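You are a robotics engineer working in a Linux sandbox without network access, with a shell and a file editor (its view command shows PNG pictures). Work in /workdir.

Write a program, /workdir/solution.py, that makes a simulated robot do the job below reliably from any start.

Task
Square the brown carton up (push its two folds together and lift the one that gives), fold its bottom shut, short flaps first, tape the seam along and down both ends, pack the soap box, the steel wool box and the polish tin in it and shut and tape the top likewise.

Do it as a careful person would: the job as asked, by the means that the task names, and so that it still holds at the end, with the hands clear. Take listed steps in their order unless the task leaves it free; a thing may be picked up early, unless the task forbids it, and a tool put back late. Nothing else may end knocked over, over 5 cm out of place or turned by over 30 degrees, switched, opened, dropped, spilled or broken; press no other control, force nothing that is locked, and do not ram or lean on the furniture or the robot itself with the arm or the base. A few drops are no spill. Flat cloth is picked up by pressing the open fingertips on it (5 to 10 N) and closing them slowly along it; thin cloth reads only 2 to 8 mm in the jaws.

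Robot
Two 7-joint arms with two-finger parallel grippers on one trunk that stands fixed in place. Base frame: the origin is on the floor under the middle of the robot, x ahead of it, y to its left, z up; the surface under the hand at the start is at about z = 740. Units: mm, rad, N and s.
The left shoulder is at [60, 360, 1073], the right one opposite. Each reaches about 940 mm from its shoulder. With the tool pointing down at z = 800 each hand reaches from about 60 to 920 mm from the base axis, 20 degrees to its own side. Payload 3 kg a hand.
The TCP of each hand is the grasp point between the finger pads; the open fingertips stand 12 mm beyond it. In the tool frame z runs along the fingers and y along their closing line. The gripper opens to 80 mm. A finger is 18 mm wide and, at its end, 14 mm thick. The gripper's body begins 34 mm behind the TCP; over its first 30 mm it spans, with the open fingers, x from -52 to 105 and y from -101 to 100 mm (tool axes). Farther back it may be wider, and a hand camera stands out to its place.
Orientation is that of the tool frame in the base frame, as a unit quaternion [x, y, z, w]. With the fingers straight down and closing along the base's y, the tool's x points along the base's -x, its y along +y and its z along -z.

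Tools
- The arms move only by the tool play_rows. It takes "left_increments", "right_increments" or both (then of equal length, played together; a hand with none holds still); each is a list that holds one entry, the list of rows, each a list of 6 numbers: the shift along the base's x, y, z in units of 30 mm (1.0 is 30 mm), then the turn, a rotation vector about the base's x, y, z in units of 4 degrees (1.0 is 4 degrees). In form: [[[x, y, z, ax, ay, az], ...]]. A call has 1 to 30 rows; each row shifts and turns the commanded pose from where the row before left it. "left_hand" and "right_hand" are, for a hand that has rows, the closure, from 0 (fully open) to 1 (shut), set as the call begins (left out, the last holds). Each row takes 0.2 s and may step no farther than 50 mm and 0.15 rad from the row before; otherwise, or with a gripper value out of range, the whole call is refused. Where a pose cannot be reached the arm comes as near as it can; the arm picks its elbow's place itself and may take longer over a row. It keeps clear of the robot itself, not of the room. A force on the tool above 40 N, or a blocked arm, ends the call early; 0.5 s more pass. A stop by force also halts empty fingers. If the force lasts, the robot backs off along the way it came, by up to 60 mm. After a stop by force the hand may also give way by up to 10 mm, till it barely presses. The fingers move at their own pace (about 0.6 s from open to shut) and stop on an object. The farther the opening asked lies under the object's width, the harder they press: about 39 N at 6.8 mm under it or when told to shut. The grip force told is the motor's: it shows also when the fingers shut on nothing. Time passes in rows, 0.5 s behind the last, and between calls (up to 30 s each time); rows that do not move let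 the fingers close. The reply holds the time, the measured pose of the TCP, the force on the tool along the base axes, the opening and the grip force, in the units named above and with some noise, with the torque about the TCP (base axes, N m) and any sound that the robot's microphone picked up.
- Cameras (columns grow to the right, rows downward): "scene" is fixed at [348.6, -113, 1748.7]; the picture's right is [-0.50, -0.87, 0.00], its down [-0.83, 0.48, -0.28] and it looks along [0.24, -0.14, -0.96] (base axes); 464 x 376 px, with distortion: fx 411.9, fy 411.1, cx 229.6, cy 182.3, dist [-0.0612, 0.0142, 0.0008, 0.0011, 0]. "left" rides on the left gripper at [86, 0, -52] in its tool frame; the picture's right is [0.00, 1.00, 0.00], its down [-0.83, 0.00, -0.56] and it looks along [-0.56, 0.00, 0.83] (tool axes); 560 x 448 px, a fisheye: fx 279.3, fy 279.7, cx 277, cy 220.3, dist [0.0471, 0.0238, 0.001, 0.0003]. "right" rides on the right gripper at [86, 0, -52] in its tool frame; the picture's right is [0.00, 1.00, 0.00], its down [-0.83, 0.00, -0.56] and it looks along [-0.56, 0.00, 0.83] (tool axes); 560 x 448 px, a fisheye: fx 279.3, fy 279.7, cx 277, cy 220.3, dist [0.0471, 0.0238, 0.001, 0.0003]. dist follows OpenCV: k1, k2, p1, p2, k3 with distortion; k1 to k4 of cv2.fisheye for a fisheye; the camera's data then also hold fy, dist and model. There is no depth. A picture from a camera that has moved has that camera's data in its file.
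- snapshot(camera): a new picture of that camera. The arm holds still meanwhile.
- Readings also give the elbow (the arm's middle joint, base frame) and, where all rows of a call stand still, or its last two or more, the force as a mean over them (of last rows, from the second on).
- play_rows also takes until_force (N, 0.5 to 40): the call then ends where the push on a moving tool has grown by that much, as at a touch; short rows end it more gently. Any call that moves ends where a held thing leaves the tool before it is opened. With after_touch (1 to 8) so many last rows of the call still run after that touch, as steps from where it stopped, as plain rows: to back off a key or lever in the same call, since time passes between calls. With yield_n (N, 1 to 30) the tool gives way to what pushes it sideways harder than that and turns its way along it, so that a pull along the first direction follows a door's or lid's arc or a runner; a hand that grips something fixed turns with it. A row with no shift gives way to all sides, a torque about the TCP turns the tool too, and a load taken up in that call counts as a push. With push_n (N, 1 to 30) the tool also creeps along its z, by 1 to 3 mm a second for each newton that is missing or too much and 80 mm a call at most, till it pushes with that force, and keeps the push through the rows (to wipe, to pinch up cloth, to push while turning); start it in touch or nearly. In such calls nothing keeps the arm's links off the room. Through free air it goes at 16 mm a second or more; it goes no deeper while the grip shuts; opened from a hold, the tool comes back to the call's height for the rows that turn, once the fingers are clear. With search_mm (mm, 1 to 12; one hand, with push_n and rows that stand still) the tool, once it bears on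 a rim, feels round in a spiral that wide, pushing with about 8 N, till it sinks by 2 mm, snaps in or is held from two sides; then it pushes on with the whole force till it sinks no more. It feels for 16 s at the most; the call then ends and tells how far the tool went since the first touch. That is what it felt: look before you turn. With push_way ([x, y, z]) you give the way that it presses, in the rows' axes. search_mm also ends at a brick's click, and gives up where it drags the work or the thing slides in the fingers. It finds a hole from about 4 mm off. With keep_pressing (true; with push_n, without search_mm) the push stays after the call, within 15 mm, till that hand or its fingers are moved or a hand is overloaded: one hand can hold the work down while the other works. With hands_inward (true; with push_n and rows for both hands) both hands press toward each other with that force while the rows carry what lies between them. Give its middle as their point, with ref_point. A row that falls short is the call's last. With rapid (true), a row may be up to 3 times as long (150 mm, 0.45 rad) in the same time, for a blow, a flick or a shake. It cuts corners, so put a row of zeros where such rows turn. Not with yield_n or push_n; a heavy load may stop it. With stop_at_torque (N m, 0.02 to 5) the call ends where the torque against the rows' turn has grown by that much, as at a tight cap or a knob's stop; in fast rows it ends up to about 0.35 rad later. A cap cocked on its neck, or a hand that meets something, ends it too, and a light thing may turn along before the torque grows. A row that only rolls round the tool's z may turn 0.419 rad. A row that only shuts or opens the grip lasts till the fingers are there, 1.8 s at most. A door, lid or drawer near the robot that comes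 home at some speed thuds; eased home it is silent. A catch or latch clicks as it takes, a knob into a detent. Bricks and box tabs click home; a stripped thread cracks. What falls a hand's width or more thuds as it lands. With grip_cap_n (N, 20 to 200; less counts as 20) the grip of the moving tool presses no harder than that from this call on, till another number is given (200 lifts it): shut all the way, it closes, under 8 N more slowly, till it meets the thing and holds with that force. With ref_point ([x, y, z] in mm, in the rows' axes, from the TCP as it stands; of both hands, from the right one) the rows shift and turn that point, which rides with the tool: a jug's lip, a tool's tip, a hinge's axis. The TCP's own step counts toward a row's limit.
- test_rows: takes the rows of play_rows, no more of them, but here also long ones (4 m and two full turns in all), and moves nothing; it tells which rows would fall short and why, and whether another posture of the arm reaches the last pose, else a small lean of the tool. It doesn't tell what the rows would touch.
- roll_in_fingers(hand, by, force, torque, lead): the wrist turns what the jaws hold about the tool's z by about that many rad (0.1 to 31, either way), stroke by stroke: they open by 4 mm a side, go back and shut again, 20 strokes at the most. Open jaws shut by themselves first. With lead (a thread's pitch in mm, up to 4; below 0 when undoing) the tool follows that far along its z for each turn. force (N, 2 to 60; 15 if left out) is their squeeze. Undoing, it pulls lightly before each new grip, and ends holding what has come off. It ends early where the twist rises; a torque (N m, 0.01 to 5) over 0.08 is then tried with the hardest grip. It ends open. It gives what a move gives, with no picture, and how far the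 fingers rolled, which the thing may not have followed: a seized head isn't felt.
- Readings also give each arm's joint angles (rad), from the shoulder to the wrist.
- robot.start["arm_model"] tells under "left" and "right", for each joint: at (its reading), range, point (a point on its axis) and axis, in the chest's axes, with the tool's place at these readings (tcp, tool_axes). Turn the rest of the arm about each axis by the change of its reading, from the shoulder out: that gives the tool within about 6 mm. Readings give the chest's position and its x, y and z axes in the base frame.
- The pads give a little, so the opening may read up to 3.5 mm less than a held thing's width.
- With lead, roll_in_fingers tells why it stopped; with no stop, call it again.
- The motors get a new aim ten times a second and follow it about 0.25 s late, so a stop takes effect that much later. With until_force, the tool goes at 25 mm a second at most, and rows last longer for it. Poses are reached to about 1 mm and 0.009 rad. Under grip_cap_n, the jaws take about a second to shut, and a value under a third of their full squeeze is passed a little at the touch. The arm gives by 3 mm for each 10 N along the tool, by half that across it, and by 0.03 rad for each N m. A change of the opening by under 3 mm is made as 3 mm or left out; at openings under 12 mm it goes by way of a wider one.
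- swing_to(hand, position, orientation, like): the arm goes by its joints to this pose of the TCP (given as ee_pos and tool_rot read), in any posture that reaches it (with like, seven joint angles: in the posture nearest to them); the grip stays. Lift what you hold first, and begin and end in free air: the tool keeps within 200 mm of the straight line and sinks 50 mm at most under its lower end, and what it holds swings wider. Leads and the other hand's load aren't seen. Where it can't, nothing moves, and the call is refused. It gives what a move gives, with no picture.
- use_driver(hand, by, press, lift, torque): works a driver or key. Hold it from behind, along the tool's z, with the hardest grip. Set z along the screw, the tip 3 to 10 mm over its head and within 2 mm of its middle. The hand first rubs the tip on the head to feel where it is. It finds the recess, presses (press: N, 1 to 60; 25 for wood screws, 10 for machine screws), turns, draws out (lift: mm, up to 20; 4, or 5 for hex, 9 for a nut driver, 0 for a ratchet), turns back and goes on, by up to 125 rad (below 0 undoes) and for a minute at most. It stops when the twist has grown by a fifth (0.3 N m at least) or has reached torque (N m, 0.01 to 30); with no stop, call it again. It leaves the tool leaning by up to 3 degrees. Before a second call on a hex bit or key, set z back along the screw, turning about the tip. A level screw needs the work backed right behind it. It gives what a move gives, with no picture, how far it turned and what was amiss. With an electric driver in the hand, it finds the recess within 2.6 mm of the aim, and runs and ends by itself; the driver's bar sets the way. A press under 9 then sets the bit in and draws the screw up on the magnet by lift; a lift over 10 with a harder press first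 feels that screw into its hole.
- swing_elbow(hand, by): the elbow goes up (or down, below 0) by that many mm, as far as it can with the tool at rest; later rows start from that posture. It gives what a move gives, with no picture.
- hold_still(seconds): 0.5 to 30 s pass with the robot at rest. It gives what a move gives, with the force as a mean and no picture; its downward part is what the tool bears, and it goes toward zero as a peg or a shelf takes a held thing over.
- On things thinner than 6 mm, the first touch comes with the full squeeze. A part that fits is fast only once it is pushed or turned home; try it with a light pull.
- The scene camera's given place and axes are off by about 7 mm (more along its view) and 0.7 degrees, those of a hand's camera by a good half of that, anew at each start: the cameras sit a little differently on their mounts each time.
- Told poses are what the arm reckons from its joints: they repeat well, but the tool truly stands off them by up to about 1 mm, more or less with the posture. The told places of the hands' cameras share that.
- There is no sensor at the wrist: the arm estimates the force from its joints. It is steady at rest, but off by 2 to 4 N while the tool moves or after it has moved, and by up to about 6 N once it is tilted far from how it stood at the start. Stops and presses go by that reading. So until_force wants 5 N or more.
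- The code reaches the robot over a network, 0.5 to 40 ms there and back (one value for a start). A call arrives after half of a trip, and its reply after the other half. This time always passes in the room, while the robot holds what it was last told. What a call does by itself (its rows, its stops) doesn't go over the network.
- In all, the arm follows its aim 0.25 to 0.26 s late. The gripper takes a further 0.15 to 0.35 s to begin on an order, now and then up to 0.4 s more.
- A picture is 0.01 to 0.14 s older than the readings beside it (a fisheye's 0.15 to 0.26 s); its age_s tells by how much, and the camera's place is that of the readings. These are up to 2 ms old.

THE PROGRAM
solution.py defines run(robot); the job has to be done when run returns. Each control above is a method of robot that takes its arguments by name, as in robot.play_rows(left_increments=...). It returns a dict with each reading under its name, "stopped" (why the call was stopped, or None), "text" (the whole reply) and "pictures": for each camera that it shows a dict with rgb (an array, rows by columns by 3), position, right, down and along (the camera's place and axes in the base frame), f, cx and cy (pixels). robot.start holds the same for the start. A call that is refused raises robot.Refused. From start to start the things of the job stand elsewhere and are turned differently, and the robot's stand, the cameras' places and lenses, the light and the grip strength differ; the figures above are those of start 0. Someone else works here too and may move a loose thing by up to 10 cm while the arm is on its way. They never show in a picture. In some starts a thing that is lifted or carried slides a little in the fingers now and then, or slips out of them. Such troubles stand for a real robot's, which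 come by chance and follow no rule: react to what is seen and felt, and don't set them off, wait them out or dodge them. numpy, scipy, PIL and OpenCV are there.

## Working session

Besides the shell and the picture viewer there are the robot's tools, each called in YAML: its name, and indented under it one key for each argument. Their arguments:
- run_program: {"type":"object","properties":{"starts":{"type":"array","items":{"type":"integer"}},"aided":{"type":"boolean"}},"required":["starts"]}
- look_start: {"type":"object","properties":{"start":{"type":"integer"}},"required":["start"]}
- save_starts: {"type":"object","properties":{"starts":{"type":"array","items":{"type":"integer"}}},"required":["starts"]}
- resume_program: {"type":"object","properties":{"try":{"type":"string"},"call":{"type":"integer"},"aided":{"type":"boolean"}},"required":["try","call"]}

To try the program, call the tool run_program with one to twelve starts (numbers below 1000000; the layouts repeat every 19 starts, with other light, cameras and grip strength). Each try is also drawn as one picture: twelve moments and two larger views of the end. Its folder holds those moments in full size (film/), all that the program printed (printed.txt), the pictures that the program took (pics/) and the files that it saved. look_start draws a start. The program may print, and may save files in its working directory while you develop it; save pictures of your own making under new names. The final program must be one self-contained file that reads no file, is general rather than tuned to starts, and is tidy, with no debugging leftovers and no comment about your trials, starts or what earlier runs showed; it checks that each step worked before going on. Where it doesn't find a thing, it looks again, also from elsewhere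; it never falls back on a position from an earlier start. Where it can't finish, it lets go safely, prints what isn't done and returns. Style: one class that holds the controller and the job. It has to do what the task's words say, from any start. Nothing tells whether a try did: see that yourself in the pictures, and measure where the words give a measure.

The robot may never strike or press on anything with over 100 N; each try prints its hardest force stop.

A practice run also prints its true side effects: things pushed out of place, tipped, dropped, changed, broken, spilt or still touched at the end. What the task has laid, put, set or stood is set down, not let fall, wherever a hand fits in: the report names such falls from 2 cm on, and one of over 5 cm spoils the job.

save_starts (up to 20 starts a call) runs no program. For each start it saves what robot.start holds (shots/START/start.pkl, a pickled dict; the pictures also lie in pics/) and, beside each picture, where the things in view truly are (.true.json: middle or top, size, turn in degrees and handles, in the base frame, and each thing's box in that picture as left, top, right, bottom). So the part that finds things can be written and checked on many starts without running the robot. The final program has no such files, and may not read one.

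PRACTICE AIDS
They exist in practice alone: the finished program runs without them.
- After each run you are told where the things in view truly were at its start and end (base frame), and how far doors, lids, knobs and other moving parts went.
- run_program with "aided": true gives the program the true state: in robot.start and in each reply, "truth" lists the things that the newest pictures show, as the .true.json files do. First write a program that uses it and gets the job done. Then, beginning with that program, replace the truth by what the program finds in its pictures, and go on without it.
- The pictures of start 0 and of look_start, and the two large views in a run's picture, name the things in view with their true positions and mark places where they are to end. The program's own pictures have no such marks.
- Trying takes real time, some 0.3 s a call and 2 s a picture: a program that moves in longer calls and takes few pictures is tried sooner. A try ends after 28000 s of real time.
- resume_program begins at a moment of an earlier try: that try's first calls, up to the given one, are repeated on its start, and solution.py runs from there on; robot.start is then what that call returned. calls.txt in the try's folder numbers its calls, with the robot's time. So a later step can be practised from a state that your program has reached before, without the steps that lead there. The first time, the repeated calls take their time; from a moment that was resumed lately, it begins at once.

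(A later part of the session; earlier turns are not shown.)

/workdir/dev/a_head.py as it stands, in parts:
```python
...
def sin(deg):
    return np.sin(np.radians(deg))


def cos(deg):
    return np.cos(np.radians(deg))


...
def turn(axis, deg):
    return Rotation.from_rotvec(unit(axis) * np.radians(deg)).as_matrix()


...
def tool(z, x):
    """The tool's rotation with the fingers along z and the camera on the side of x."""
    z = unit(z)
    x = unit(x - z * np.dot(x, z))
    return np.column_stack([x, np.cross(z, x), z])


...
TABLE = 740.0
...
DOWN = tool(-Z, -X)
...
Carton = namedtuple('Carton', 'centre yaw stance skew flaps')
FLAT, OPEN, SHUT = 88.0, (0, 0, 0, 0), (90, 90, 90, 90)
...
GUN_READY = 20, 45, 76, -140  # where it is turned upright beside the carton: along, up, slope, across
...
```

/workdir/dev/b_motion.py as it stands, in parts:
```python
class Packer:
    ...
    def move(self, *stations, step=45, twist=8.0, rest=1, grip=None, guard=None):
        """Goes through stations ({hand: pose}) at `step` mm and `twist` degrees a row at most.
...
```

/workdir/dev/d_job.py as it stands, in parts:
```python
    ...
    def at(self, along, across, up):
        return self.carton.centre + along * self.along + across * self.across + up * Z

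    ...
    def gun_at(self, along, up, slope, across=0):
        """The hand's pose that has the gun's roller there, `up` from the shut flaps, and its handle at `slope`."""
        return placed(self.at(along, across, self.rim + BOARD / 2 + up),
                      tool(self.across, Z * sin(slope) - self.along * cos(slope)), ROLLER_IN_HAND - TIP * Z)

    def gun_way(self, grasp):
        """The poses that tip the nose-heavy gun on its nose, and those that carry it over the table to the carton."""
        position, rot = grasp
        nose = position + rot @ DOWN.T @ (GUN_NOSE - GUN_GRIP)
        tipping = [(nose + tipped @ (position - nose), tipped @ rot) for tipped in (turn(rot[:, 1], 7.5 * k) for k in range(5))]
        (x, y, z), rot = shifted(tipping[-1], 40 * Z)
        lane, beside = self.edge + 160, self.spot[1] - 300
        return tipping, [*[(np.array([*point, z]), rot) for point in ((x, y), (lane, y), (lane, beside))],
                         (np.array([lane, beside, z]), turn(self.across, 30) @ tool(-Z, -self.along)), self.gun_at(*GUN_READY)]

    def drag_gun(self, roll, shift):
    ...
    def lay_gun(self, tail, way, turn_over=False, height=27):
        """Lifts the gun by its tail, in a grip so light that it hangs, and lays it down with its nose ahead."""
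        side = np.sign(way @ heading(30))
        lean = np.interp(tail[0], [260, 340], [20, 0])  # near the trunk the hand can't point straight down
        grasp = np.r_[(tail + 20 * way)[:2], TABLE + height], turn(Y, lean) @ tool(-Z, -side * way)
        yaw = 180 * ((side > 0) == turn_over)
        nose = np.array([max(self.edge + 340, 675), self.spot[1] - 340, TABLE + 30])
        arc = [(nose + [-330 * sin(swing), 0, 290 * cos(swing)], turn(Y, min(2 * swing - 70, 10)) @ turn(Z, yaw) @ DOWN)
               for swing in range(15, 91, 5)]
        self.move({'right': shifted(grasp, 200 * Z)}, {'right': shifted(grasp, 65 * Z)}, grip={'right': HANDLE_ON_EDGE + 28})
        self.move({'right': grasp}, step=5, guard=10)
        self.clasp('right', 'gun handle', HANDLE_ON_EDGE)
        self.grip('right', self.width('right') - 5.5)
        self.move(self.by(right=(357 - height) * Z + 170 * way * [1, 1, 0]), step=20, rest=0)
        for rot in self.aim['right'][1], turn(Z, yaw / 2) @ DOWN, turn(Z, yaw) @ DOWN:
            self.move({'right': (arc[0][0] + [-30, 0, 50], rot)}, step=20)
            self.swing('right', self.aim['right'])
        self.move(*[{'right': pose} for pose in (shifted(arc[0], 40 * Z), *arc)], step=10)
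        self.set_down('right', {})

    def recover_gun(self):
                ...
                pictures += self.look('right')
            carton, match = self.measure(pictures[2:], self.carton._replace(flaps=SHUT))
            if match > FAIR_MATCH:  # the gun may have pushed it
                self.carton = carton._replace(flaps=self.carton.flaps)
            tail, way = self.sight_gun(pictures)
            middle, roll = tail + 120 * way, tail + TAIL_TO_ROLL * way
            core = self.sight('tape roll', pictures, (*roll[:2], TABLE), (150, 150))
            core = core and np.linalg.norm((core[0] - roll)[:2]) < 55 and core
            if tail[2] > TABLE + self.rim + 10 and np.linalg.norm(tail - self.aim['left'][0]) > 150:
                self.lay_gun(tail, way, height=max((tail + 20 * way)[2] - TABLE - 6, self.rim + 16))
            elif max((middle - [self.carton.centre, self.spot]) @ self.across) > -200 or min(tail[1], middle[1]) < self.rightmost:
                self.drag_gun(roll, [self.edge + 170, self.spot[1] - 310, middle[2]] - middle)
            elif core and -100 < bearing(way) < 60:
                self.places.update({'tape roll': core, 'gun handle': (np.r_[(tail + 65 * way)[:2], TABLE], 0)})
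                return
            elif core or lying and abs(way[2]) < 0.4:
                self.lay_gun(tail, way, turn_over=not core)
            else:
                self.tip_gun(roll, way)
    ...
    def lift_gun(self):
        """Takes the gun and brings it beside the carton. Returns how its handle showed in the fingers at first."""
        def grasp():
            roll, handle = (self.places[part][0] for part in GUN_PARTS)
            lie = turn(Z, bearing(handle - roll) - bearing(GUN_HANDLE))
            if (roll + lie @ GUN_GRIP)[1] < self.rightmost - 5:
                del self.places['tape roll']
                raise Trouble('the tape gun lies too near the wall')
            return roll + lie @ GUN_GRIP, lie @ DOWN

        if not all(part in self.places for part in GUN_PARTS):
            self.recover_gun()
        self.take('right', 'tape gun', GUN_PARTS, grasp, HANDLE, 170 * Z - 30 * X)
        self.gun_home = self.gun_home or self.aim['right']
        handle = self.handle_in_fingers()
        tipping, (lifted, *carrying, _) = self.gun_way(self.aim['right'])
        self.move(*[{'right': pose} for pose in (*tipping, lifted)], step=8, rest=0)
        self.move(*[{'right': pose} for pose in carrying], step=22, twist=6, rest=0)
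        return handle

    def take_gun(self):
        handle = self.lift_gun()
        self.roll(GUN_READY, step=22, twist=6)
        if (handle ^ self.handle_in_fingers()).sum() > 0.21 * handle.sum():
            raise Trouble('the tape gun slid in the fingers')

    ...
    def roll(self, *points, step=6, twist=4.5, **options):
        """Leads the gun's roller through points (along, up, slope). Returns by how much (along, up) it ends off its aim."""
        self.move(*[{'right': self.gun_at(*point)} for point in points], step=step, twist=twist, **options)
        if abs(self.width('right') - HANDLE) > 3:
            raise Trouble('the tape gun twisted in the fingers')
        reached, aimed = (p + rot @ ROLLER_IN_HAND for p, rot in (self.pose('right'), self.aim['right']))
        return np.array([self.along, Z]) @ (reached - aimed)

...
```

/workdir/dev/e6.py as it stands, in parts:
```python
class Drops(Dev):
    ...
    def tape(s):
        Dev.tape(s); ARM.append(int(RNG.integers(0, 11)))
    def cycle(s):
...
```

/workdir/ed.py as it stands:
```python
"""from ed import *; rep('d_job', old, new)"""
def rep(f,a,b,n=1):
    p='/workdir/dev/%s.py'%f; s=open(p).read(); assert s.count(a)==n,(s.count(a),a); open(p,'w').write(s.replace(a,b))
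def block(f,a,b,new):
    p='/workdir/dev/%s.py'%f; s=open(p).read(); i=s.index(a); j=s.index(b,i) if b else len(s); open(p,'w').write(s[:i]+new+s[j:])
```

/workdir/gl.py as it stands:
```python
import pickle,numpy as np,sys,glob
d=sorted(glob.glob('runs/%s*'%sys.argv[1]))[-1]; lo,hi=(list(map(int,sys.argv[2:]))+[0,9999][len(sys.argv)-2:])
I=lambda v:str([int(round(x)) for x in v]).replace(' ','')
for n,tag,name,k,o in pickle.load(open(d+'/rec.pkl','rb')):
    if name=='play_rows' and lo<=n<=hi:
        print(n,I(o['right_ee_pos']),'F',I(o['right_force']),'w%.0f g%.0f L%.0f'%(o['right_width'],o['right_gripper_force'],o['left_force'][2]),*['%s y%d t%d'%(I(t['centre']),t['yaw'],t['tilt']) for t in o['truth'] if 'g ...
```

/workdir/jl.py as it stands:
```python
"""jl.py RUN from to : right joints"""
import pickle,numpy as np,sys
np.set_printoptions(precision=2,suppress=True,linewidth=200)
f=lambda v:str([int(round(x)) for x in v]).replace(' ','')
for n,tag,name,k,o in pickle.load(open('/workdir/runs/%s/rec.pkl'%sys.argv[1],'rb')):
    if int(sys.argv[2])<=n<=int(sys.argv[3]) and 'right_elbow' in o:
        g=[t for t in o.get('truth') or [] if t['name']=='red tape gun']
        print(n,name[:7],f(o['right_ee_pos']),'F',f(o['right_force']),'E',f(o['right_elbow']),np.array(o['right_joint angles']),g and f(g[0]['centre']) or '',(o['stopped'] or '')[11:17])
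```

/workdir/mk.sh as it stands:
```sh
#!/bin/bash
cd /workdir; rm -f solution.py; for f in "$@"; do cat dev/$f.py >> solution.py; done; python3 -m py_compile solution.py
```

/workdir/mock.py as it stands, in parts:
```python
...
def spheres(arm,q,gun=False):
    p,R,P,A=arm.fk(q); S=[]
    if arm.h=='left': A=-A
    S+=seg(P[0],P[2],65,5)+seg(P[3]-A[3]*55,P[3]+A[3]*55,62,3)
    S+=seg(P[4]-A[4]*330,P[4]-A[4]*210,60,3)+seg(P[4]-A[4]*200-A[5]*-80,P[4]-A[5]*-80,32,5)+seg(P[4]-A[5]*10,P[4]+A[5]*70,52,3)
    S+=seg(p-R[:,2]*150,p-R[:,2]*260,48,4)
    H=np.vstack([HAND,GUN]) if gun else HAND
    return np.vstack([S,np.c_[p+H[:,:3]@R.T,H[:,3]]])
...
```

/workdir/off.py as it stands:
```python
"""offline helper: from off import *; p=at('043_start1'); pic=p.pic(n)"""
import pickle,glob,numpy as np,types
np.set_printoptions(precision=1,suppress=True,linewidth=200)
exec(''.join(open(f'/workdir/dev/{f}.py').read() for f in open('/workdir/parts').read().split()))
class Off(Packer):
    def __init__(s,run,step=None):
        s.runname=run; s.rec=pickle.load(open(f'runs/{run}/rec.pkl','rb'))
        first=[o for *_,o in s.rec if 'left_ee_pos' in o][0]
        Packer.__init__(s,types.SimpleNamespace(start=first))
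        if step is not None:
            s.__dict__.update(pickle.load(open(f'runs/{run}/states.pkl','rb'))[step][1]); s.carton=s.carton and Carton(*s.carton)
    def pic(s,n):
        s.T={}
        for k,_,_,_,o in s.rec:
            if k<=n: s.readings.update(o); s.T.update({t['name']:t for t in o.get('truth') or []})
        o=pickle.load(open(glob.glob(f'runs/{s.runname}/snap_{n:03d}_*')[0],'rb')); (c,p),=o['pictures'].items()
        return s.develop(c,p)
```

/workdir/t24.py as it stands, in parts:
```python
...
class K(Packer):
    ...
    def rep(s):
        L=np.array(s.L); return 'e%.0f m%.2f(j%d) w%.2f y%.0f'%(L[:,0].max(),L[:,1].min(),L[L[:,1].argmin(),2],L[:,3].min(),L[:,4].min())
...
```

run_program:
  starts: [37,62,106,102]
  aided: true

```text
start 37: the program ran to its end; ended at 881 s after 448 calls; force stops 4, the hardest at 56 N; side effects: none; picture: runs/079_start37/film.png
truly, at the start (base frame, mm): brown carton middle [421.0, -222.0, 742.0], turned -76.0 degrees; soap box middle [525.0, 120.0, 757.0], turned -98.0 degrees; brown carton inside top [378.0, -232.0, 818.0], turned -76.0 degrees; steel wool box middle [493.0, -12.0, 760.0], turned -25.0 degrees; polish tin middle [338.0, 95.0, 756.0], turned 177.0 degrees; brown carton back wall middle [457.0, -367.0, 751.0], turned to 178.0 degrees (shut 90.0, open 0.0); brown carton back bottom flap middle [370.0, -388.0, 751.0], turned to 0.0 degrees (shut 90.0, open 0.0); brown carton back top flap middle [543.0, -346.0, 751.0], turned to 0.0 degrees (shut 90.0, open 0.0); brown carton left wall middle [413.0, -187.0, 748.0], turned to 2.0 degrees (shut 90.0, open 0.0); brown carton front bottom flap middle [335.0, -243.0, 742.0], turned to 0.0 degrees (shut 90.0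, open 0.0); brown carton front top flap middle [507.0, -201.0, 742.0], turned to 0.0 degrees (shut 90.0, open 0.0); brown carton left bottom flap middle [330.0, -208.0, 748.0], turned to 0.0 degrees (shut 90.0, open 0.0); brown carton left top flap middle [495.0, -167.0, 748.0], turned to 0.0 degrees (shut 90.0, open 0.0); red tape gun middle [524.0, -536.0, 769.0], turned 10.0 degrees
truly, at the end (base frame, mm): brown carton middle [436.0, 138.0, 866.0], turned -155.0 degrees; soap box middle [680.0, 365.0, 757.0], turned 0.0 degrees; brown carton inside top [469.0, 69.0, 911.0], turned -155.0 degrees; steel wool box middle [561.0, 354.0, 760.0], turned 0.0 degrees; polish tin middle [435.0, 353.0, 756.0], turned -143.0 degrees; brown carton front bottom flap middle [453.0, 104.0, 917.0], turned to 90.3 degrees (shut 90.0, open 0.0); brown carton right bottom flap middle [402.0, 37.0, 913.0], turned to 90.0 degrees (shut 90.0, open 0.0); brown carton left bottom flap middle [535.0, 100.0, 913.0], turned to 90.0 degrees (shut 90.0, open 0.0); brown carton back bottom flap middle [485.0, 33.0, 917.0], turned to 90.2 degrees (shut 90.0, open 0.0); brown carton right wall middle [368.0, 21.0, 866.0], turned to 89.5 degrees (shut 90.0, open 0.0); brown carton left wall middle [570.0, 116.0, 866.0], turned to 89.5 degrees (shut 90.0, open 0.0); brown carton back wall middle [501.0, -1.0, 866.0], turned to 90.5 degrees (shut 90.0, open 0.0); brown carton front top flap middle [437.0, 138.0, 778.0], turned to 1.0 degrees (shut 90.0, open 0.0); brown carton right top flap middle [368.0, 21.0, 782.0], turned to 0.0 degrees (shut 90.0, open 0.0); brown carton back top flap middle [501.0, -1.0, 778.0], turned to 0.1 degrees (shut 90.0, open 0.0); red tape gun middle [435.0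, -331.0, 769.0], turned -155.0 degrees
truly, parts that move: brown carton back wall turns from 90 (shut) to 0 (open) degrees: 178 at the start, 45 to 178 on the way, 90.5 at the end; brown carton back bottom flap turns from 90 (shut) to 0 (open) degrees: 0 at the start, 0 to 90.3 on the way, 90.2 at the end; brown carton back top flap turns from 90 (shut) to 0 (open) degrees: 0 at the start, -0.8 to 1 on the way, 0.1 at the end; brown carton left wall turns from 90 (shut) to 0 (open) degrees: 2 at the start, 2 to 135 on the way, 89.5 at the end; brown carton front bottom flap turns from 90 (shut) to 0 (open) degrees: 0 at the start, -1.9 to 90.3 on the way, 90.3 at the end; brown carton front top flap turns from 90 (shut) to 0 (open) degrees: 0 at the start, -0.1 to 1.5 on the way, 1 at the end; brown carton left bottom flap turns from 90 (shut) to 0 (open) degrees: 0 at the start, 0 to 142.3 on the way, 90 at the end; brown carton left top flap turns from 90 (shut) to 0 (open) degrees: 0 at the start, 0 to 0.2 on the way, 0.2 at the end

start 62: the program ran to its end; ended at 710 s after 399 calls; force stops 0; side effects: none; picture: runs/079_start62/film.png
truly, at the start (base frame, mm): brown carton middle [458.0, -188.0, 742.0], turned -66.0 degrees; soap box middle [558.0, 33.0, 757.0], turned -25.0 degrees; brown carton inside top [417.0, -206.0, 818.0], turned -66.0 degrees; steel wool box middle [405.0, 148.0, 760.0], turned 173.0 degrees; polish tin middle [668.0, 81.0, 756.0], turned -11.0 degrees; brown carton back wall middle [518.0, -325.0, 751.0], turned to 178.0 degrees (shut 90.0, open 0.0); brown carton back bottom flap middle [437.0, -361.0, 751.0], turned to 0.0 degrees (shut 90.0, open 0.0); red tape gun middle [574.0, -536.0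, 769.0], turned 10.0 degrees; brown carton back top flap middle [600.0, -289.0, 751.0], turned to 0.0 degrees (shut 90.0, open 0.0); orange cloth middle [763.0, 230.0, 766.0], its own corners [[837.0, 193.0, 743.0], [753.0, 278.0, 743.0], [665.0, 285.0, 743.0], [762.0, 106.0, 743.0]], 28% lying open; brown carton front bottom flap middle [376.0, -224.0, 742.0], turned to 0.0 degrees (shut 90.0, open 0.0); brown carton left wall middle [444.0, -156.0, 748.0], turned to 2.0 degrees (shut 90.0, open 0.0); brown carton left bottom flap middle [366.0, -190.0, 748.0], turned to 0.0 degrees (shut 90.0, open 0.0); carton leaflet middle [781.0, -222.0, 873.0], turned -89.0 degrees; brown carton front top flap middle [539.0, -152.0, 742.0], turned to 0.0 degrees (shut 90.0, open 0.0); brown carton left top flap middle [521.0, -122.0, 748.0], turned to 0.0 degrees (shut 90.0, open 0.0)
truly, at the end (base frame, mm): brown carton middle [480.0, 347.0, 866.0], turned 164.0 degrees; soap box middle [571.0, 357.0, 757.0], turned -3.0 degrees; brown carton inside top [459.0, 273.0, 911.0], turned 164.0 degrees; polish tin middle [691.0, 366.0, 756.0], turned 29.0 degrees; brown carton front bottom flap middle [470.0, 310.0, 917.0], turned to 90.3 degrees (shut 90.0, open 0.0); brown carton right bottom flap middle [387.0, 294.0, 913.0], turned to 90.0 degrees (shut 90.0, open 0.0); brown carton back bottom flap middle [446.0, 237.0, 917.0], turned to 90.2 degrees (shut 90.0, open 0.0); brown carton left bottom flap middle [529.0, 254.0, 913.0], turned to 90.0 degrees (shut 90.0, open 0.0); brown carton right wall middle [350.0, 304.0, 866.0], turned to 89.1 degrees (shut 90.0, open 0.0); brown carton back wall middle [436.0, 200.0, 866.0], turned to 90.9 degrees (shut 90.0, open 0.0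); brown carton left wall middle [565.0, 243.0, 866.0], turned to 89.1 degrees (shut 90.0, open 0.0); brown carton right top flap middle [350.0, 305.0, 782.0], turned to -0.0 degrees (shut 90.0, open 0.0); brown carton back top flap middle [436.0, 200.0, 778.0], turned to -0.0 degrees (shut 90.0, open 0.0); brown carton left top flap middle [565.0, 243.0, 782.0], turned to -0.0 degrees (shut 90.0, open 0.0); red tape gun middle [496.0, -7.0, 817.0], turned -78.0 degrees; carton leaflet middle [781.0, -222.0, 873.0], turned -89.0 degrees
truly, parts that move: brown carton back wall turns from 90 (shut) to 0 (open) degrees: 178 at the start, 45 to 178 on the way, 90.9 at the end; brown carton back bottom flap turns from 90 (shut) to 0 (open) degrees: 0 at the start, 0 to 90.3 on the way, 90.2 at the end; brown carton back top flap turns from 90 (shut) to 0 (open) degrees: 0 at the start, -0.7 to 1.7 on the way, -0 at the end; brown carton front bottom flap turns from 90 (shut) to 0 (open) degrees: 0 at the start, -1.9 to 90.3 on the way, 90.3 at the end; brown carton left wall turns from 90 (shut) to 0 (open) degrees: 2 at the start, 2 to 135 on the way, 89.1 at the end; brown carton left bottom flap turns from 90 (shut) to 0 (open) degrees: 0 at the start, 0 to 142.4 on the way, 90 at the end; brown carton front top flap turns from 90 (shut) to 0 (open) degrees: 0 at the start, -0.1 to 1.6 on the way, 1.6 at the end; brown carton left top flap turns from 90 (shut) to 0 (open) degrees: 0 at the start, 0 to 0 on the way, -0 at the end

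start 106: the program ran to its end; ended at 542 s after 370 calls; force stops 0; side effects: tape gun on the floor; picture: runs/079_start106/film.png
truly, at the start (base frame, mm): brown carton middle [660.0, -5.0, 742.0], turned -90.0 degrees; soap box middle [705.0, 173.0, 757.0], turned 142.0 degrees; brown carton inside top [615.0, -5.0, 818.0], turned -90.0 degrees; steel wool box middle [642.0, 293.0, 760.0], turned 139.0 degrees; polish tin middle [545.0, 182.0, 756.0], turned 101.0 degrees; brown carton back wall middle [660.0, -155.0, 751.0], turned to 178.0 degrees (shut 90.0, open 0.0); brown carton back top flap middle [749.0, -155.0, 751.0], turned to 0.0 degrees (shut 90.0, open 0.0); brown carton back bottom flap middle [571.0, -155.0, 751.0], turned to 0.0 degrees (shut 90.0, open 0.0); brown carton front top flap middle [749.0, -5.0, 742.0], turned to 0.0 degrees (shut 90.0, open 0.0); brown carton left wall middle [660.0, 30.0, 748.0], turned to 2.0 degrees (shut 90.0, open 0.0); brown carton front bottom flap middle [571.0, -5.0, 742.0], turned to 0.0 degrees (shut 90.0, open 0.0); brown carton left bottom flap middle [575.0, 30.0, 748.0], turned to 0.0 degrees (shut 90.0, open 0.0); brown carton left top flap middle [745.0, 30.0, 748.0], turned to 0.0 degrees (shut 90.0, open 0.0); red tape gun middle [724.0, -386.0, 769.0], turned 10.0 degrees; carton leaflet middle [989.0, -80.0, 873.0], turned -90.0 degrees
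truly, at the end (base frame, mm): brown carton middle [566.0, 91.0, 866.0], turned -164.0 degrees; soap box middle [680.0, 422.0, 757.0], turned -178.0 degrees; brown carton inside top [587.0, 18.0, 911.0], turned -164.0 degrees; steel wool box middle [559.0, 543.0, 760.0], turned -180.0 degrees; polish tin middle [553.0, 422.0, 756.0], turned 141.0 degrees; brown carton front bottom flap middle [577.0, 55.0, 917.0], turned to 90.3 degrees (shut 90.0, open 0.0); brown carton right bottom flap middle [516.0, -3.0, 913.0], turned to 90.0 degrees (shut 90.0, open 0.0); brown carton back bottom flap middle [596.0, -20.0, 917.0], turned to 90.2 degrees (shut 90.0, open 0.0); brown carton left bottom flap middle [657.0, 38.0, 913.0], turned to 90.0 degrees (shut 90.0, open 0.0); brown carton right wall middle [479.0, -13.0, 866.0], turned to 89.4 degrees (shut 90.0, open 0.0); brown carton back wall middle [607.0, -57.0, 866.0], turned to 90.6 degrees (shut 90.0, open 0.0); brown carton left wall middle [694.0, 48.0, 866.0], turned to 89.4 degrees (shut 90.0, open 0.0); brown carton front top flap middle [566.0, 90.0, 778.0], turned to 1.9 degrees (shut 90.0, open 0.0); brown carton right top flap middle [479.0, -13.0, 782.0], turned to 0.0 degrees (shut 90.0, open 0.0); brown carton back top flap middle [607.0, -57.0, 778.0], turned to -1.1 degrees (shut 90.0, open 0.0)
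truly, parts that move: brown carton back wall turns from 90 (shut) to 0 (open) degrees: 178 at the start, 45 to 178 on the way, 90.6 at the end; brown carton back top flap turns from 90 (shut) to 0 (open) degrees: 0 at the start, -1.1 to 1.4 on the way, -1.1 at the end; brown carton back bottom flap turns from 90 (shut) to 0 (open) degrees: 0 at the start, 0 to 90.3 on the way, 90.2 at the end; brown carton front top flap turns from 90 (shut) to 0 (open) degrees: 0 at the start, 0 to 1.9 on the way, 1.9 at the end; brown carton left wall turns from 90 (shut) to 0 (open) degrees: 2 at the start, 2 to 135 on the way, 89.4 at the end; brown carton front bottom flap turns from 90 (shut) to 0 (open) degrees: 0 at the start, -1.9 to 90.3 on the way, 90.3 at the end; brown carton left bottom flap turns from 90 (shut) to 0 (open) degrees: 0 at the start, 0 to 143.9 on the way, 90 at the end; brown carton left top flap turns from 90 (shut) to 0 (open) degrees: 0 at the start, 0 to 0 on the way, -0 at the end

start 102: the program ran to its end; ended at 710 s after 419 calls; force stops 0; side effects: tape gun on the floor; picture: runs/079_start102/film.png
truly, at the start (base frame, mm): brown carton middle [596.0, -46.0, 742.0], turned -65.0 degrees; soap box middle [791.0, 126.0, 757.0], turned 63.0 degrees; brown carton inside top [556.0, -64.0, 818.0], turned -65.0 degrees; steel wool box middle [671.0, 261.0, 760.0], turned -85.0 degrees; polish tin middle [499.0, 141.0, 756.0], turned 133.0 degrees; brown carton front bottom flap middle [516.0, -83.0, 742.0], turned to 0.0 degrees (shut 90.0, open 0.0); brown carton left bottom flap middle [504.0, -49.0, 748.0], turned to 0.0 degrees (shut 90.0, open 0.0); brown carton back bottom flap middle [578.0, -219.0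, 751.0], turned to 0.0 degrees (shut 90.0, open 0.0); brown carton left wall middle [581.0, -14.0, 748.0], turned to 2.0 degrees (shut 90.0, open 0.0); brown carton back wall middle [659.0, -182.0, 751.0], turned to 178.0 degrees (shut 90.0, open 0.0); brown carton left top flap middle [659.0, 22.0, 748.0], turned to 0.0 degrees (shut 90.0, open 0.0); brown carton front top flap middle [677.0, -8.0, 742.0], turned to 0.0 degrees (shut 90.0, open 0.0); brown carton back top flap middle [740.0, -144.0, 751.0], turned to 0.0 degrees (shut 90.0, open 0.0); red tape gun middle [674.0, -386.0, 769.0], turned 10.0 degrees
truly, at the end (base frame, mm): brown carton middle [466.0, 226.0, 866.0], turned -145.0 degrees; soap box middle [630.0, 407.0, 757.0], turned -179.0 degrees; brown carton inside top [510.0, 163.0, 911.0], turned -145.0 degrees; steel wool box middle [512.0, 526.0, 760.0], turned 0.0 degrees; polish tin middle [503.0, 407.0, 756.0], turned 172.0 degrees; brown carton front bottom flap middle [488.0, 195.0, 917.0], turned to 90.3 degrees (shut 90.0, open 0.0); brown carton left bottom flap middle [570.0, 206.0, 913.0], turned to 90.0 degrees (shut 90.0, open 0.0); brown carton left wall middle [601.0, 227.0, 866.0], turned to 89.1 degrees (shut 90.0, open 0.0); brown carton back bottom flap middle [531.0, 131.0, 917.0], turned to 90.2 degrees (shut 90.0, open 0.0); brown carton right bottom flap middle [450.0, 120.0, 913.0], turned to 90.0 degrees (shut 90.0, open 0.0); brown carton front top flap middle [467.0, 225.0, 778.0], turned to 1.5 degrees (shut 90.0, open 0.0); brown carton right wall middle [418.0, 98.0, 866.0], turned to 89.1 degrees (shut 90.0, open 0.0); brown carton back wall middle [553.0, 99.0, 866.0], turned to 90.9 degrees (shut 90.0, open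 0.0); brown carton right top flap middle [418.0, 98.0, 782.0], turned to -0.0 degrees (shut 90.0, open 0.0)
truly, parts that move: brown carton front bottom flap turns from 90 (shut) to 0 (open) degrees: 0 at the start, -2 to 90.3 on the way, 90.3 at the end; brown carton left bottom flap turns from 90 (shut) to 0 (open) degrees: 0 at the start, 0 to 142.3 on the way, 90 at the end; brown carton back bottom flap turns from 90 (shut) to 0 (open) degrees: 0 at the start, 0 to 90.3 on the way, 90.2 at the end; brown carton left wall turns from 90 (shut) to 0 (open) degrees: 2 at the start, 2 to 135 on the way, 89.1 at the end; brown carton back wall turns from 90 (shut) to 0 (open) degrees: 178 at the start, 45 to 178 on the way, 90.9 at the end; brown carton left top flap turns from 90 (shut) to 0 (open) degrees: 0 at the start, 0 to 0 on the way, -0 at the end; brown carton front top flap turns from 90 (shut) to 0 (open) degrees: 0 at the start, -0.3 to 1.5 on the way, 1.5 at the end; brown carton back top flap turns from 90 (shut) to 0 (open) degrees: 0 at the start, -1.2 to 1.1 on the way, -1.2 at the end
```

```bash
cd /workdir; ./chk 079 135 12 | sed 's/\.0//g; s/  */ /g'
```

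```text
# runs/079_start102
TROUBLE the polish tin is not in the fingers
 gun DROP bottom up row 4 [ 589. -161. 1085.]
TROUBLE dropped, width 0
 gun [696.7 144. 770.6] [-43. -89. 13.] true [625, 5, 789] [[668, 88, 772]] -117 90
 gun [ 658.4 -196.3 758.8] [-49. -85. 20.] true [585, -331, 789] [[630, -249, 772]] -118 90
 gun [ 570. -137. 752.8] [-63. -77. 9.] true [487, -271, 769] [[531, -187, 769]] -129 0
 gun [ 592.5 -216.2 757.3] [-61. -79. 6.] true [510, -345, 769] [[555, -261, 769]] -129 0
TROUBLE the tape gun does not lie right
TROUBLE the tape gun is nowhere to be seen
FAILED Traceback (most recent call last):
# runs/079_start106
 gun DROP bottom up row 6 [ 637. -183. 1056.]
TROUBLE dropped, width 0
TROUBLE the tape gun is nowhere to be seen
FAILED the tape gun is nowhere to be seen
# runs/079_start37
 gun DROP bottom up row 1 [ 550. -134. 1128.]
TROUBLE dropped, width 0
 gun [658.6 41.5 761.3] [-87. -49. 6.] true [527, -54, 769] [[600, 6, 769]] -151 0
 gun [ 514.2 -208.8 749.1] [-70. -71. 10.] true [420, -326, 769] [[473, -247, 769]] -134 0
TROUBLE stopped in row 17 (right hand): the force on the tool passed its limit at 47 N (the readings are from after the stop); the comm
 gun [ 524.9 -200.8 757.7] [-71. -68. 16.] true [427, -321, 769] [[480, -242, 769]] -135 0
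TROUBLE stopped in row 17 (right hand): the force on the tool passed its limit at 56 N (the readings are from after the stop); the comm
 gun [ 533.1 -193.4 764.2] [-73. -68. 8.] true [433, -311, 769] [[489, -234, 769]] -137 0
TROUBLE stopped in row 17 (right hand): the force on the tool passed its limit at 53 N (the readings are from after the stop); the comm
 gun [ 540. -181.7 753.7] [-70. -71. 8.] true [439, -300, 769] [[496, -223, 769]] -137 0
TROUBLE stopped in row 10 (right hand): the held thing left the tool; the commanded pose is now the measured one
 gun [ 567.9 -114.2 763.8] [-92. -40. 3.] true [430, -194, 769] [[509, -140, 769]] -156 0
# runs/079_start62
 gun DROP bottom up row 4 [ 541. -162. 1085.]
TROUBLE dropped, width 0
 gun [434.2 176.7 796.4] [ 19. -98. -0.] true [479, 42, 789] [[452, 132, 772]] -73 90
 gun [479.1 64.4 971.9] [ 0. -38. -93.] true [500, -7, 817] [[490, 69, 873]] -82 90
TROUBLE the gun handle is not in the fingers
 gun [485.4 104.3 921.8] [ 3. -75. -66.] true [500, -7, 817] [[490, 69, 873]] -82 90
 gun [473.2 86.5 947.6] [ 6. -60. -80.] true [498, -7, 817] [[484, 68, 873]] -80 90
TROUBLE the gun handle is not in the fingers
 gun [473.4 77.6 958.3] [ 3. -52. -85.] true [498, -7, 817] [[484, 68, 873]] -80 90
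TROUBLE the gun handle is not in the fingers
 gun [474.8 94.9 935.5] [ 7. -68. -73.] true [498, -7, 817] [[484, 68, 873]] -80 90
TROUBLE the gun handle is not in the fingers
```

```bash
cd /workdir && grep -n -A14 "gun \[ *514" runs/079_start37/log.txt | grep -o "@[0-9]*" | tr '\n' ' '; echo; n=$(grep -A1 "gun \[ *514" runs/079_start37/log.txt | grep -o "@[0-9]*" | tr -d @); python3 gl.py 079_start37 $n $((n+9)); n=$(grep -A1 "gun \[ *592.5" runs/079_start102/log.txt | grep -o "@[0-9]*" | tr -d @); python3 gl.py 079_start102 $n $((n+18)); python3 jl.py 079_start102 $((n+4)) $((n+12))
```

```text
@211 @212 @213 @214 @215 @216 @217 @218 @219 @220 @221 @222 @223 
211 [500,-223,832] F [-1,0,1] w60 g0 L1 [420,-326,769] y-134 t0   
212 [501,-223,768] F [0,1,1] w60 g0 L1 [420,-326,769] y-134 t0   
213 [501,-223,768] F [0,1,1] w22 g20 L1 [420,-327,769] y-135 t0   
214 [501,-223,768] F [0,1,0] w22 g20 L1 [420,-327,769] y-135 t0   
215 [383,-343,1099] F [1,1,-5] w22 g14 L-0 [383,-367,965] y-135 t82   
216 [561,-330,1100] F [2,0,-5] w22 g13 L1 [561,-354,967] y-135 t83   
218 [560,-330,1100] F [0,1,-5] w22 g13 L1 [577,-348,967] y-90 t82   
220 [560,-330,1100] F [1,1,-4] w22 g13 L1 [577,-313,967] y0 t82   
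265 [580,-232,832] F [0,-1,2] w60 g0 L-2 [510,-345,769] y-129 t0   
266 [580,-233,768] F [1,-2,3] w60 g0 L-2 [510,-345,769] y-129 t0   
267 [580,-233,768] F [0,-2,3] w22 g30 L-2 [512,-346,769] y-129 t0   
268 [580,-233,768] F [2,-2,3] w22 g18 L-2 [512,-346,769] y-129 t0   
269 [476,-367,1099] F [-2,-3,-4] w22 g18 L-2 [473,-398,967] y-129 t78   
270 [658,-331,1101] F [0,-1,-4] w22 g18 L-2 [656,-362,970] y-129 t78   
272 [659,-330,1100] F [0,-1,-3] w22 g18 L-2 [676,-356,968] y-90 t78   
274 [659,-330,1100] F [0,-2,-5] w22 g18 L-2 [685,-313,968] y0 t78   
276 [534,-330,970] F [0,-2,-3] w22 g18 L-0 [460,-313,854] y-180 t121   
277 [442,-330,774] F [-8,0,10] w22 g18 L-0 [336,-313,683] y-180 t136   
278 [442,-330,774] F [-8,0,10] w22 g18 L-0 [336,-313,683] y-180 t136   
279 [440,-329,775] F [2,-1,2] w42 g0 L-1   thud
280 [444,-330,810] F [0,-3,2] w42 g0 L-2   
281 [443,-331,1031] F [0,-3,0] w42 g0 L-0   
283 [444,-331,1030] F [0,-2,0] w42 g0 L-0   
269 play_ro [476,-367,1099] F [-2,-3,-4] E [6,-364,1395] [ 0.02 -0.42 -0.03  2.44 -0.01  1.13 -0.91] [473,-398,967] 
270 play_ro [658,-331,1101] F [0,-1,-4] E [184,-354,1375] [ 0.05  0.13  0.    1.82  0.    1.19 -0.86] [656,-362,970] 
271 swing_t [659,-330,1100] F [0,-2,-4] E [184,-354,1375] [ 0.05  0.14  0.    1.82  0.    1.19 -0.86] [656,-361,968] 
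272 play_ro [659,-330,1100] F [0,-1,-3] E [184,-355,1375] [ 0.01  0.14  0.04  1.82 -0.01  1.18 -1.51] [676,-356,968] 
273 swing_t [659,-330,1100] F [0,-2,-2] E [184,-355,1375] [ 0.01  0.14  0.04  1.82 -0.01  1.18 -1.51] [676,-356,968] 
274 play_ro [659,-330,1100] F [0,-2,-5] E [185,-358,1375] [-0.07  0.14  0.12  1.82 -0.02  1.19 -3.08] [685,-313,968] 
275 swing_t [659,-330,1100] F [2,-2,-4] E [185,-363,1375] [-0.2   0.14  0.26  1.82 -0.04  1.19 -3.06] [685,-313,968] 
276 play_ro [534,-330,970] F [0,-2,-3] E [144,-355,1389] [-0.21  0.01  0.27  2.31  0.01  0.99 -3.09] [460,-313,854] 
277 play_ro [442,-330,774] F [-8,0,10] E [233,-381,1350] [-0.25  0.31  0.28  2.62 -0.21  0.41 -2.92] [336,-313,683] 
```

```bash
cd /workdir && python3 - <<'E'
from ed import *
rep('d_job','''        arc = [(nose + [-330 * sin(swing), 0, 290 * cos(swing)], turn(Y, min(2 * swing - 70, 10)) @ turn(Z, yaw) @ DOWN)
               for swing in range(15, 91, 5)]
''','''        arc = [(nose + [-330 * sin(angle), 0, 290 * cos(angle)], turn(Y, np.interp(angle, [40, 70], [-30, 10])) @ turn(Z, yaw) @ DOWN)
               for angle in range(15, 91, 5)]
''')
rep('d_job','''                         (np.array([lane, beside, z]), turn(self.across, 30) @ tool(-Z, -self.along)), self.gun_at(*GUN_READY)]
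''','''                         *[(np.array([lane, beside + inward, z]), turn(self.across, 30) @ tool(fingers, -self.along))
                           for inward, fingers in ((0, -Z), (125, self.across))], self.gun_at(*GUN_READY)]
''')
E
cat > t25.py <<'E'
from t24 import *
for edge,gy in ((278,-486),(328,-486),(378,-386),(428,-386),(478,-386)):
  for st in ('bottom up','upright'):
    k=K(edge); k.spot=k.spot-14*X*(st=='upright'); k.carton=Carton(k.spot,15.,st,0,SHUT)
    g=(np.array([edge+246-30,gy-23,769.]),turn(Z,10)@DOWN); low,high=k.gun_way(g); k.swing('right',g); M=[]
    def play(path,*a):
        for s in path:
            K.play(k,[s]); S=mock.spheres(A,k.q,True); loc=(S[:,:3]-k.spot)@turn(Z,15)
            d=np.linalg.norm(np.maximum(np.abs(loc)-[114,79,k.rim+2],0),axis=1)-S[:,3]
            M.append([(S[:,1]-S[:,3]).min()-(gy-175),(S[:-12,2]-S[:-12,3]).min()-740,d.min()])
    k.play=play; k.move(*[{'right':p} for p in low],step=8); M.clear(); k.L.clear()
    k.move(*[{'right':p} for p in high],step=22,twist=6); n=len(M); k.move(*[{'right':p} for p in high[::-1]],step=25,twist=6)
    print(edge,st,n,k.rep(),'wall,table,carton',np.min(M,0).round(),'across',round((high[-2][0]-k.spot)@k.across))
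E
python3 t24.py | awk 'NR%3==1'; python3 t25.py
```

```text
278 | -150 | e0 m0.04(j4) w0.10 y-383 | e0 m0.04(j4) w0.10 y-383 | e0 m0.03(j4) w0.30 y-398
278 | 0 | e0 m0.01(j4) w0.02 y-383 | e0 m0.01(j4) w0.02 y-383 | e0 m0.50(j4) w0.43 y-358
278 | 125 | e0 m0.04(j4) w0.10 y-383 | e0 m0.04(j4) w0.10 y-383 | e0 m0.03(j4) w0.28 y-360
378 | -88 | e0 m0.17(j4) w0.08 y-375 | e0 m0.17(j4) w0.08 y-375 | e0 m0.45(j4) w0.47 y-366
378 | 70 | e0 m0.17(j4) w0.08 y-375 | e0 m0.17(j4) w0.08 y-375 | e0 m0.56(j4) w0.44 y-359
378 | 177 | e0 m0.17(j4) w0.08 y-375 | e0 m0.17(j4) w0.08 y-375 | e0 m0.35(j4) w0.36 y-363
478 | -55 | e0 m0.48(j4) w0.11 y-360 | e0 m0.48(j4) w0.11 y-368 | e0 m0.97(j4) w0.66 y-362
478 | 115 | e0 m0.48(j4) w0.11 y-385 | e0 m0.48(j4) w0.11 y-385 | e0 m0.66(j7) w0.48 y-357
278 bottom up 48 e0 m0.62(j4) w1.14 y-393 wall,table,carton [64. 68. 36.] across -150
278 upright 45 e0 m0.62(j4) w1.14 y-393 wall,table,carton [64. 68. 43.] across -154
328 bottom up 47 e0 m0.79(j4) w1.19 y-400 wall,table,carton [64. 68. 44.] across -163
328 upright 44 e0 m0.79(j4) w1.19 y-400 wall,table,carton [64. 68. 55.] across -166
378 bottom up 43 e0 m0.91(j4) w1.27 y-407 wall,table,carton [38. 68. 51.] across -176
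378 upright 39 e0 m0.89(j4) w1.27 y-407 wall,table,carton [38. 68. 66.] across -179
428 bottom up 43 e0 m0.95(j2) w1.34 y-418 wall,table,carton [27. 68. 55.] across -182
428 upright 39 e0 m0.95(j2) w1.34 y-418 wall,table,carton [27. 68. 71.] across -186
478 bottom up 43 e0 m0.71(j2) w1.44 y-426 wall,table,carton [20. 68. 55.] across -182
478 upright 39 e0 m0.71(j2) w1.44 y-426 wall,table,carton [20. 68. 71.] across -186
```

```bash
cd /workdir && python3 - <<'E'
from ed import *
rep('d_job','''                         *[(np.array([lane, beside + inward, z]), turn(self.across, 30) @ tool(fingers, -self.along))
                           for inward, fingers in ((0, -Z), (125, self.across))], self.gun_at(*GUN_READY)]
''','''                         (np.array([lane, beside, z]), nose_down @ tool(-Z, -self.along)),
                         (self.at(lane - self.spot[0] - 40, -150, z - TABLE), nose_down @ tool(self.across, -self.along)),
                         self.gun_at(*GUN_READY)]
''')
rep('d_job',"lane, beside = self.edge + 160, self.spot[1] - 300","lane, beside, nose_down = self.edge + 160, self.spot[1] - 300, turn(self.across, 30)")
rep('d_job',"and those that carry it over the table to the carton.","and those that carry it low over the table to the carton.")
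rep('d_job',"tipping, (lifted, *carrying, _) = self.gun_way(self.aim['right'])","tipping, (lifted, *carrying) = self.gun_way(self.aim['right'])")
rep('d_job',"for pose in carrying], step=22","for pose in carrying[:-2]], step=22")
rep('d_job',"        self.roll(GUN_READY, step=22, twist=6)\n","        self.move({'right': self.gun_way(self.gun_home)[1][-2]}, step=22, twist=6, rest=0)\n        self.roll(GUN_READY, step=22, twist=6)\n")
E
sed -i "s/^    print(edge,st,n/    if edge==478: print(np.array(k.L)[::4,4].round())\n    print(edge,st,n/" t25.py; python3 t25.py; python3 jl.py 079_start106 140 170 | cut -c1-62 | awk 'NR%3==1'
```

```text
278 bottom up 48 e0 m0.62(j4) w1.14 y-393 wall,table,carton [64. 68. 36.] across -150
278 upright 45 e0 m0.62(j4) w1.14 y-393 wall,table,carton [64. 68. 40.] across -150
328 bottom up 47 e0 m0.79(j4) w1.19 y-395 wall,table,carton [64. 68. 36.] across -150
328 upright 44 e0 m0.79(j4) w1.19 y-395 wall,table,carton [64. 68. 40.] across -150
378 bottom up 43 e0 m0.91(j4) w1.27 y-398 wall,table,carton [46. 68. 36.] across -150
378 upright 39 e0 m0.89(j4) w1.27 y-397 wall,table,carton [48. 68. 40.] across -150
428 bottom up 43 e0 m0.95(j2) w1.34 y-407 wall,table,carton [39. 68. 36.] across -150
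428 upright 39 e0 m0.95(j2) w1.34 y-405 wall,table,carton [40. 68. 40.] across -150
[-365. -363. -352. -329. -344. -368. -390. -410. -410. -402. -394. -394. -404. -413. -401. -380. -356. -332. -343. -363. -365.]
478 bottom up 43 e0 m0.71(j2) w1.44 y-414 wall,table,carton [32. 68. 36.] across -150
[-365. -363. -352. -329. -344. -368. -390. -409. -408. -398. -398. -407. -409. -390. -368. -344. -329. -356. -364.]
478 upright 39 e0 m0.71(j2) w1.44 y-413 wall,table,carton [33. 68. 40.] across -150
140 play_ro [642,-291,900] F [-2,-1,-4] E [303,-272,1273] [ 0.
144 play_ro [707,40,1130] F [0,-3,-2] E [316,-275,1258] [ 0.35
147 play_ro [693,36,1054] F [5,-1,-3] E [322,-269,1246] [ 0.37
150 play_ro [672,30,1119] F [0,-4,-2] E [292,-280,1288] [ 0.37
153 play_ro [623,17,1110] F [-1,-2,5] E [262,-291,1320] [ 0.37
156 play_ro [385,-49,1073] F [-1,-2,3] E [103,-353,1397] [ 0.4
159 play_ro [338,-63,1016] F [-7,-4,0] E [114,-348,1395] [ 0.4
162 play_ro [359,-57,1039] F [-2,-4,-3] E [110,-349,1396] [ 0.
165 play_ro [636,-126,1146] F [-1,-2,-2] E [253,-331,1335] [ 0
168 play_ro [639,-212,1017] F [0,-2,0] E [329,-318,1253] [ 0.2
```

```bash
cd /workdir && python3 - <<'E'
from ed import *
rep('d_job',"            if tail[2] > TABLE + self.rim + 10 and","            close = max((middle - [self.carton.centre, self.spot]) @ self.across) > -200\n            if close and tail[2] > TABLE + self.rim + 10 and")
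rep('d_job',"elif max((middle - [self.carton.centre, self.spot]) @ self.across) > -200 or","elif close or")
rep('e6',"RNG.integers(0, 11)","RNG.integers(7, 22)",2)
E
./mk.sh $(cat parts) y_dev e6
```

```text
(no output)
```

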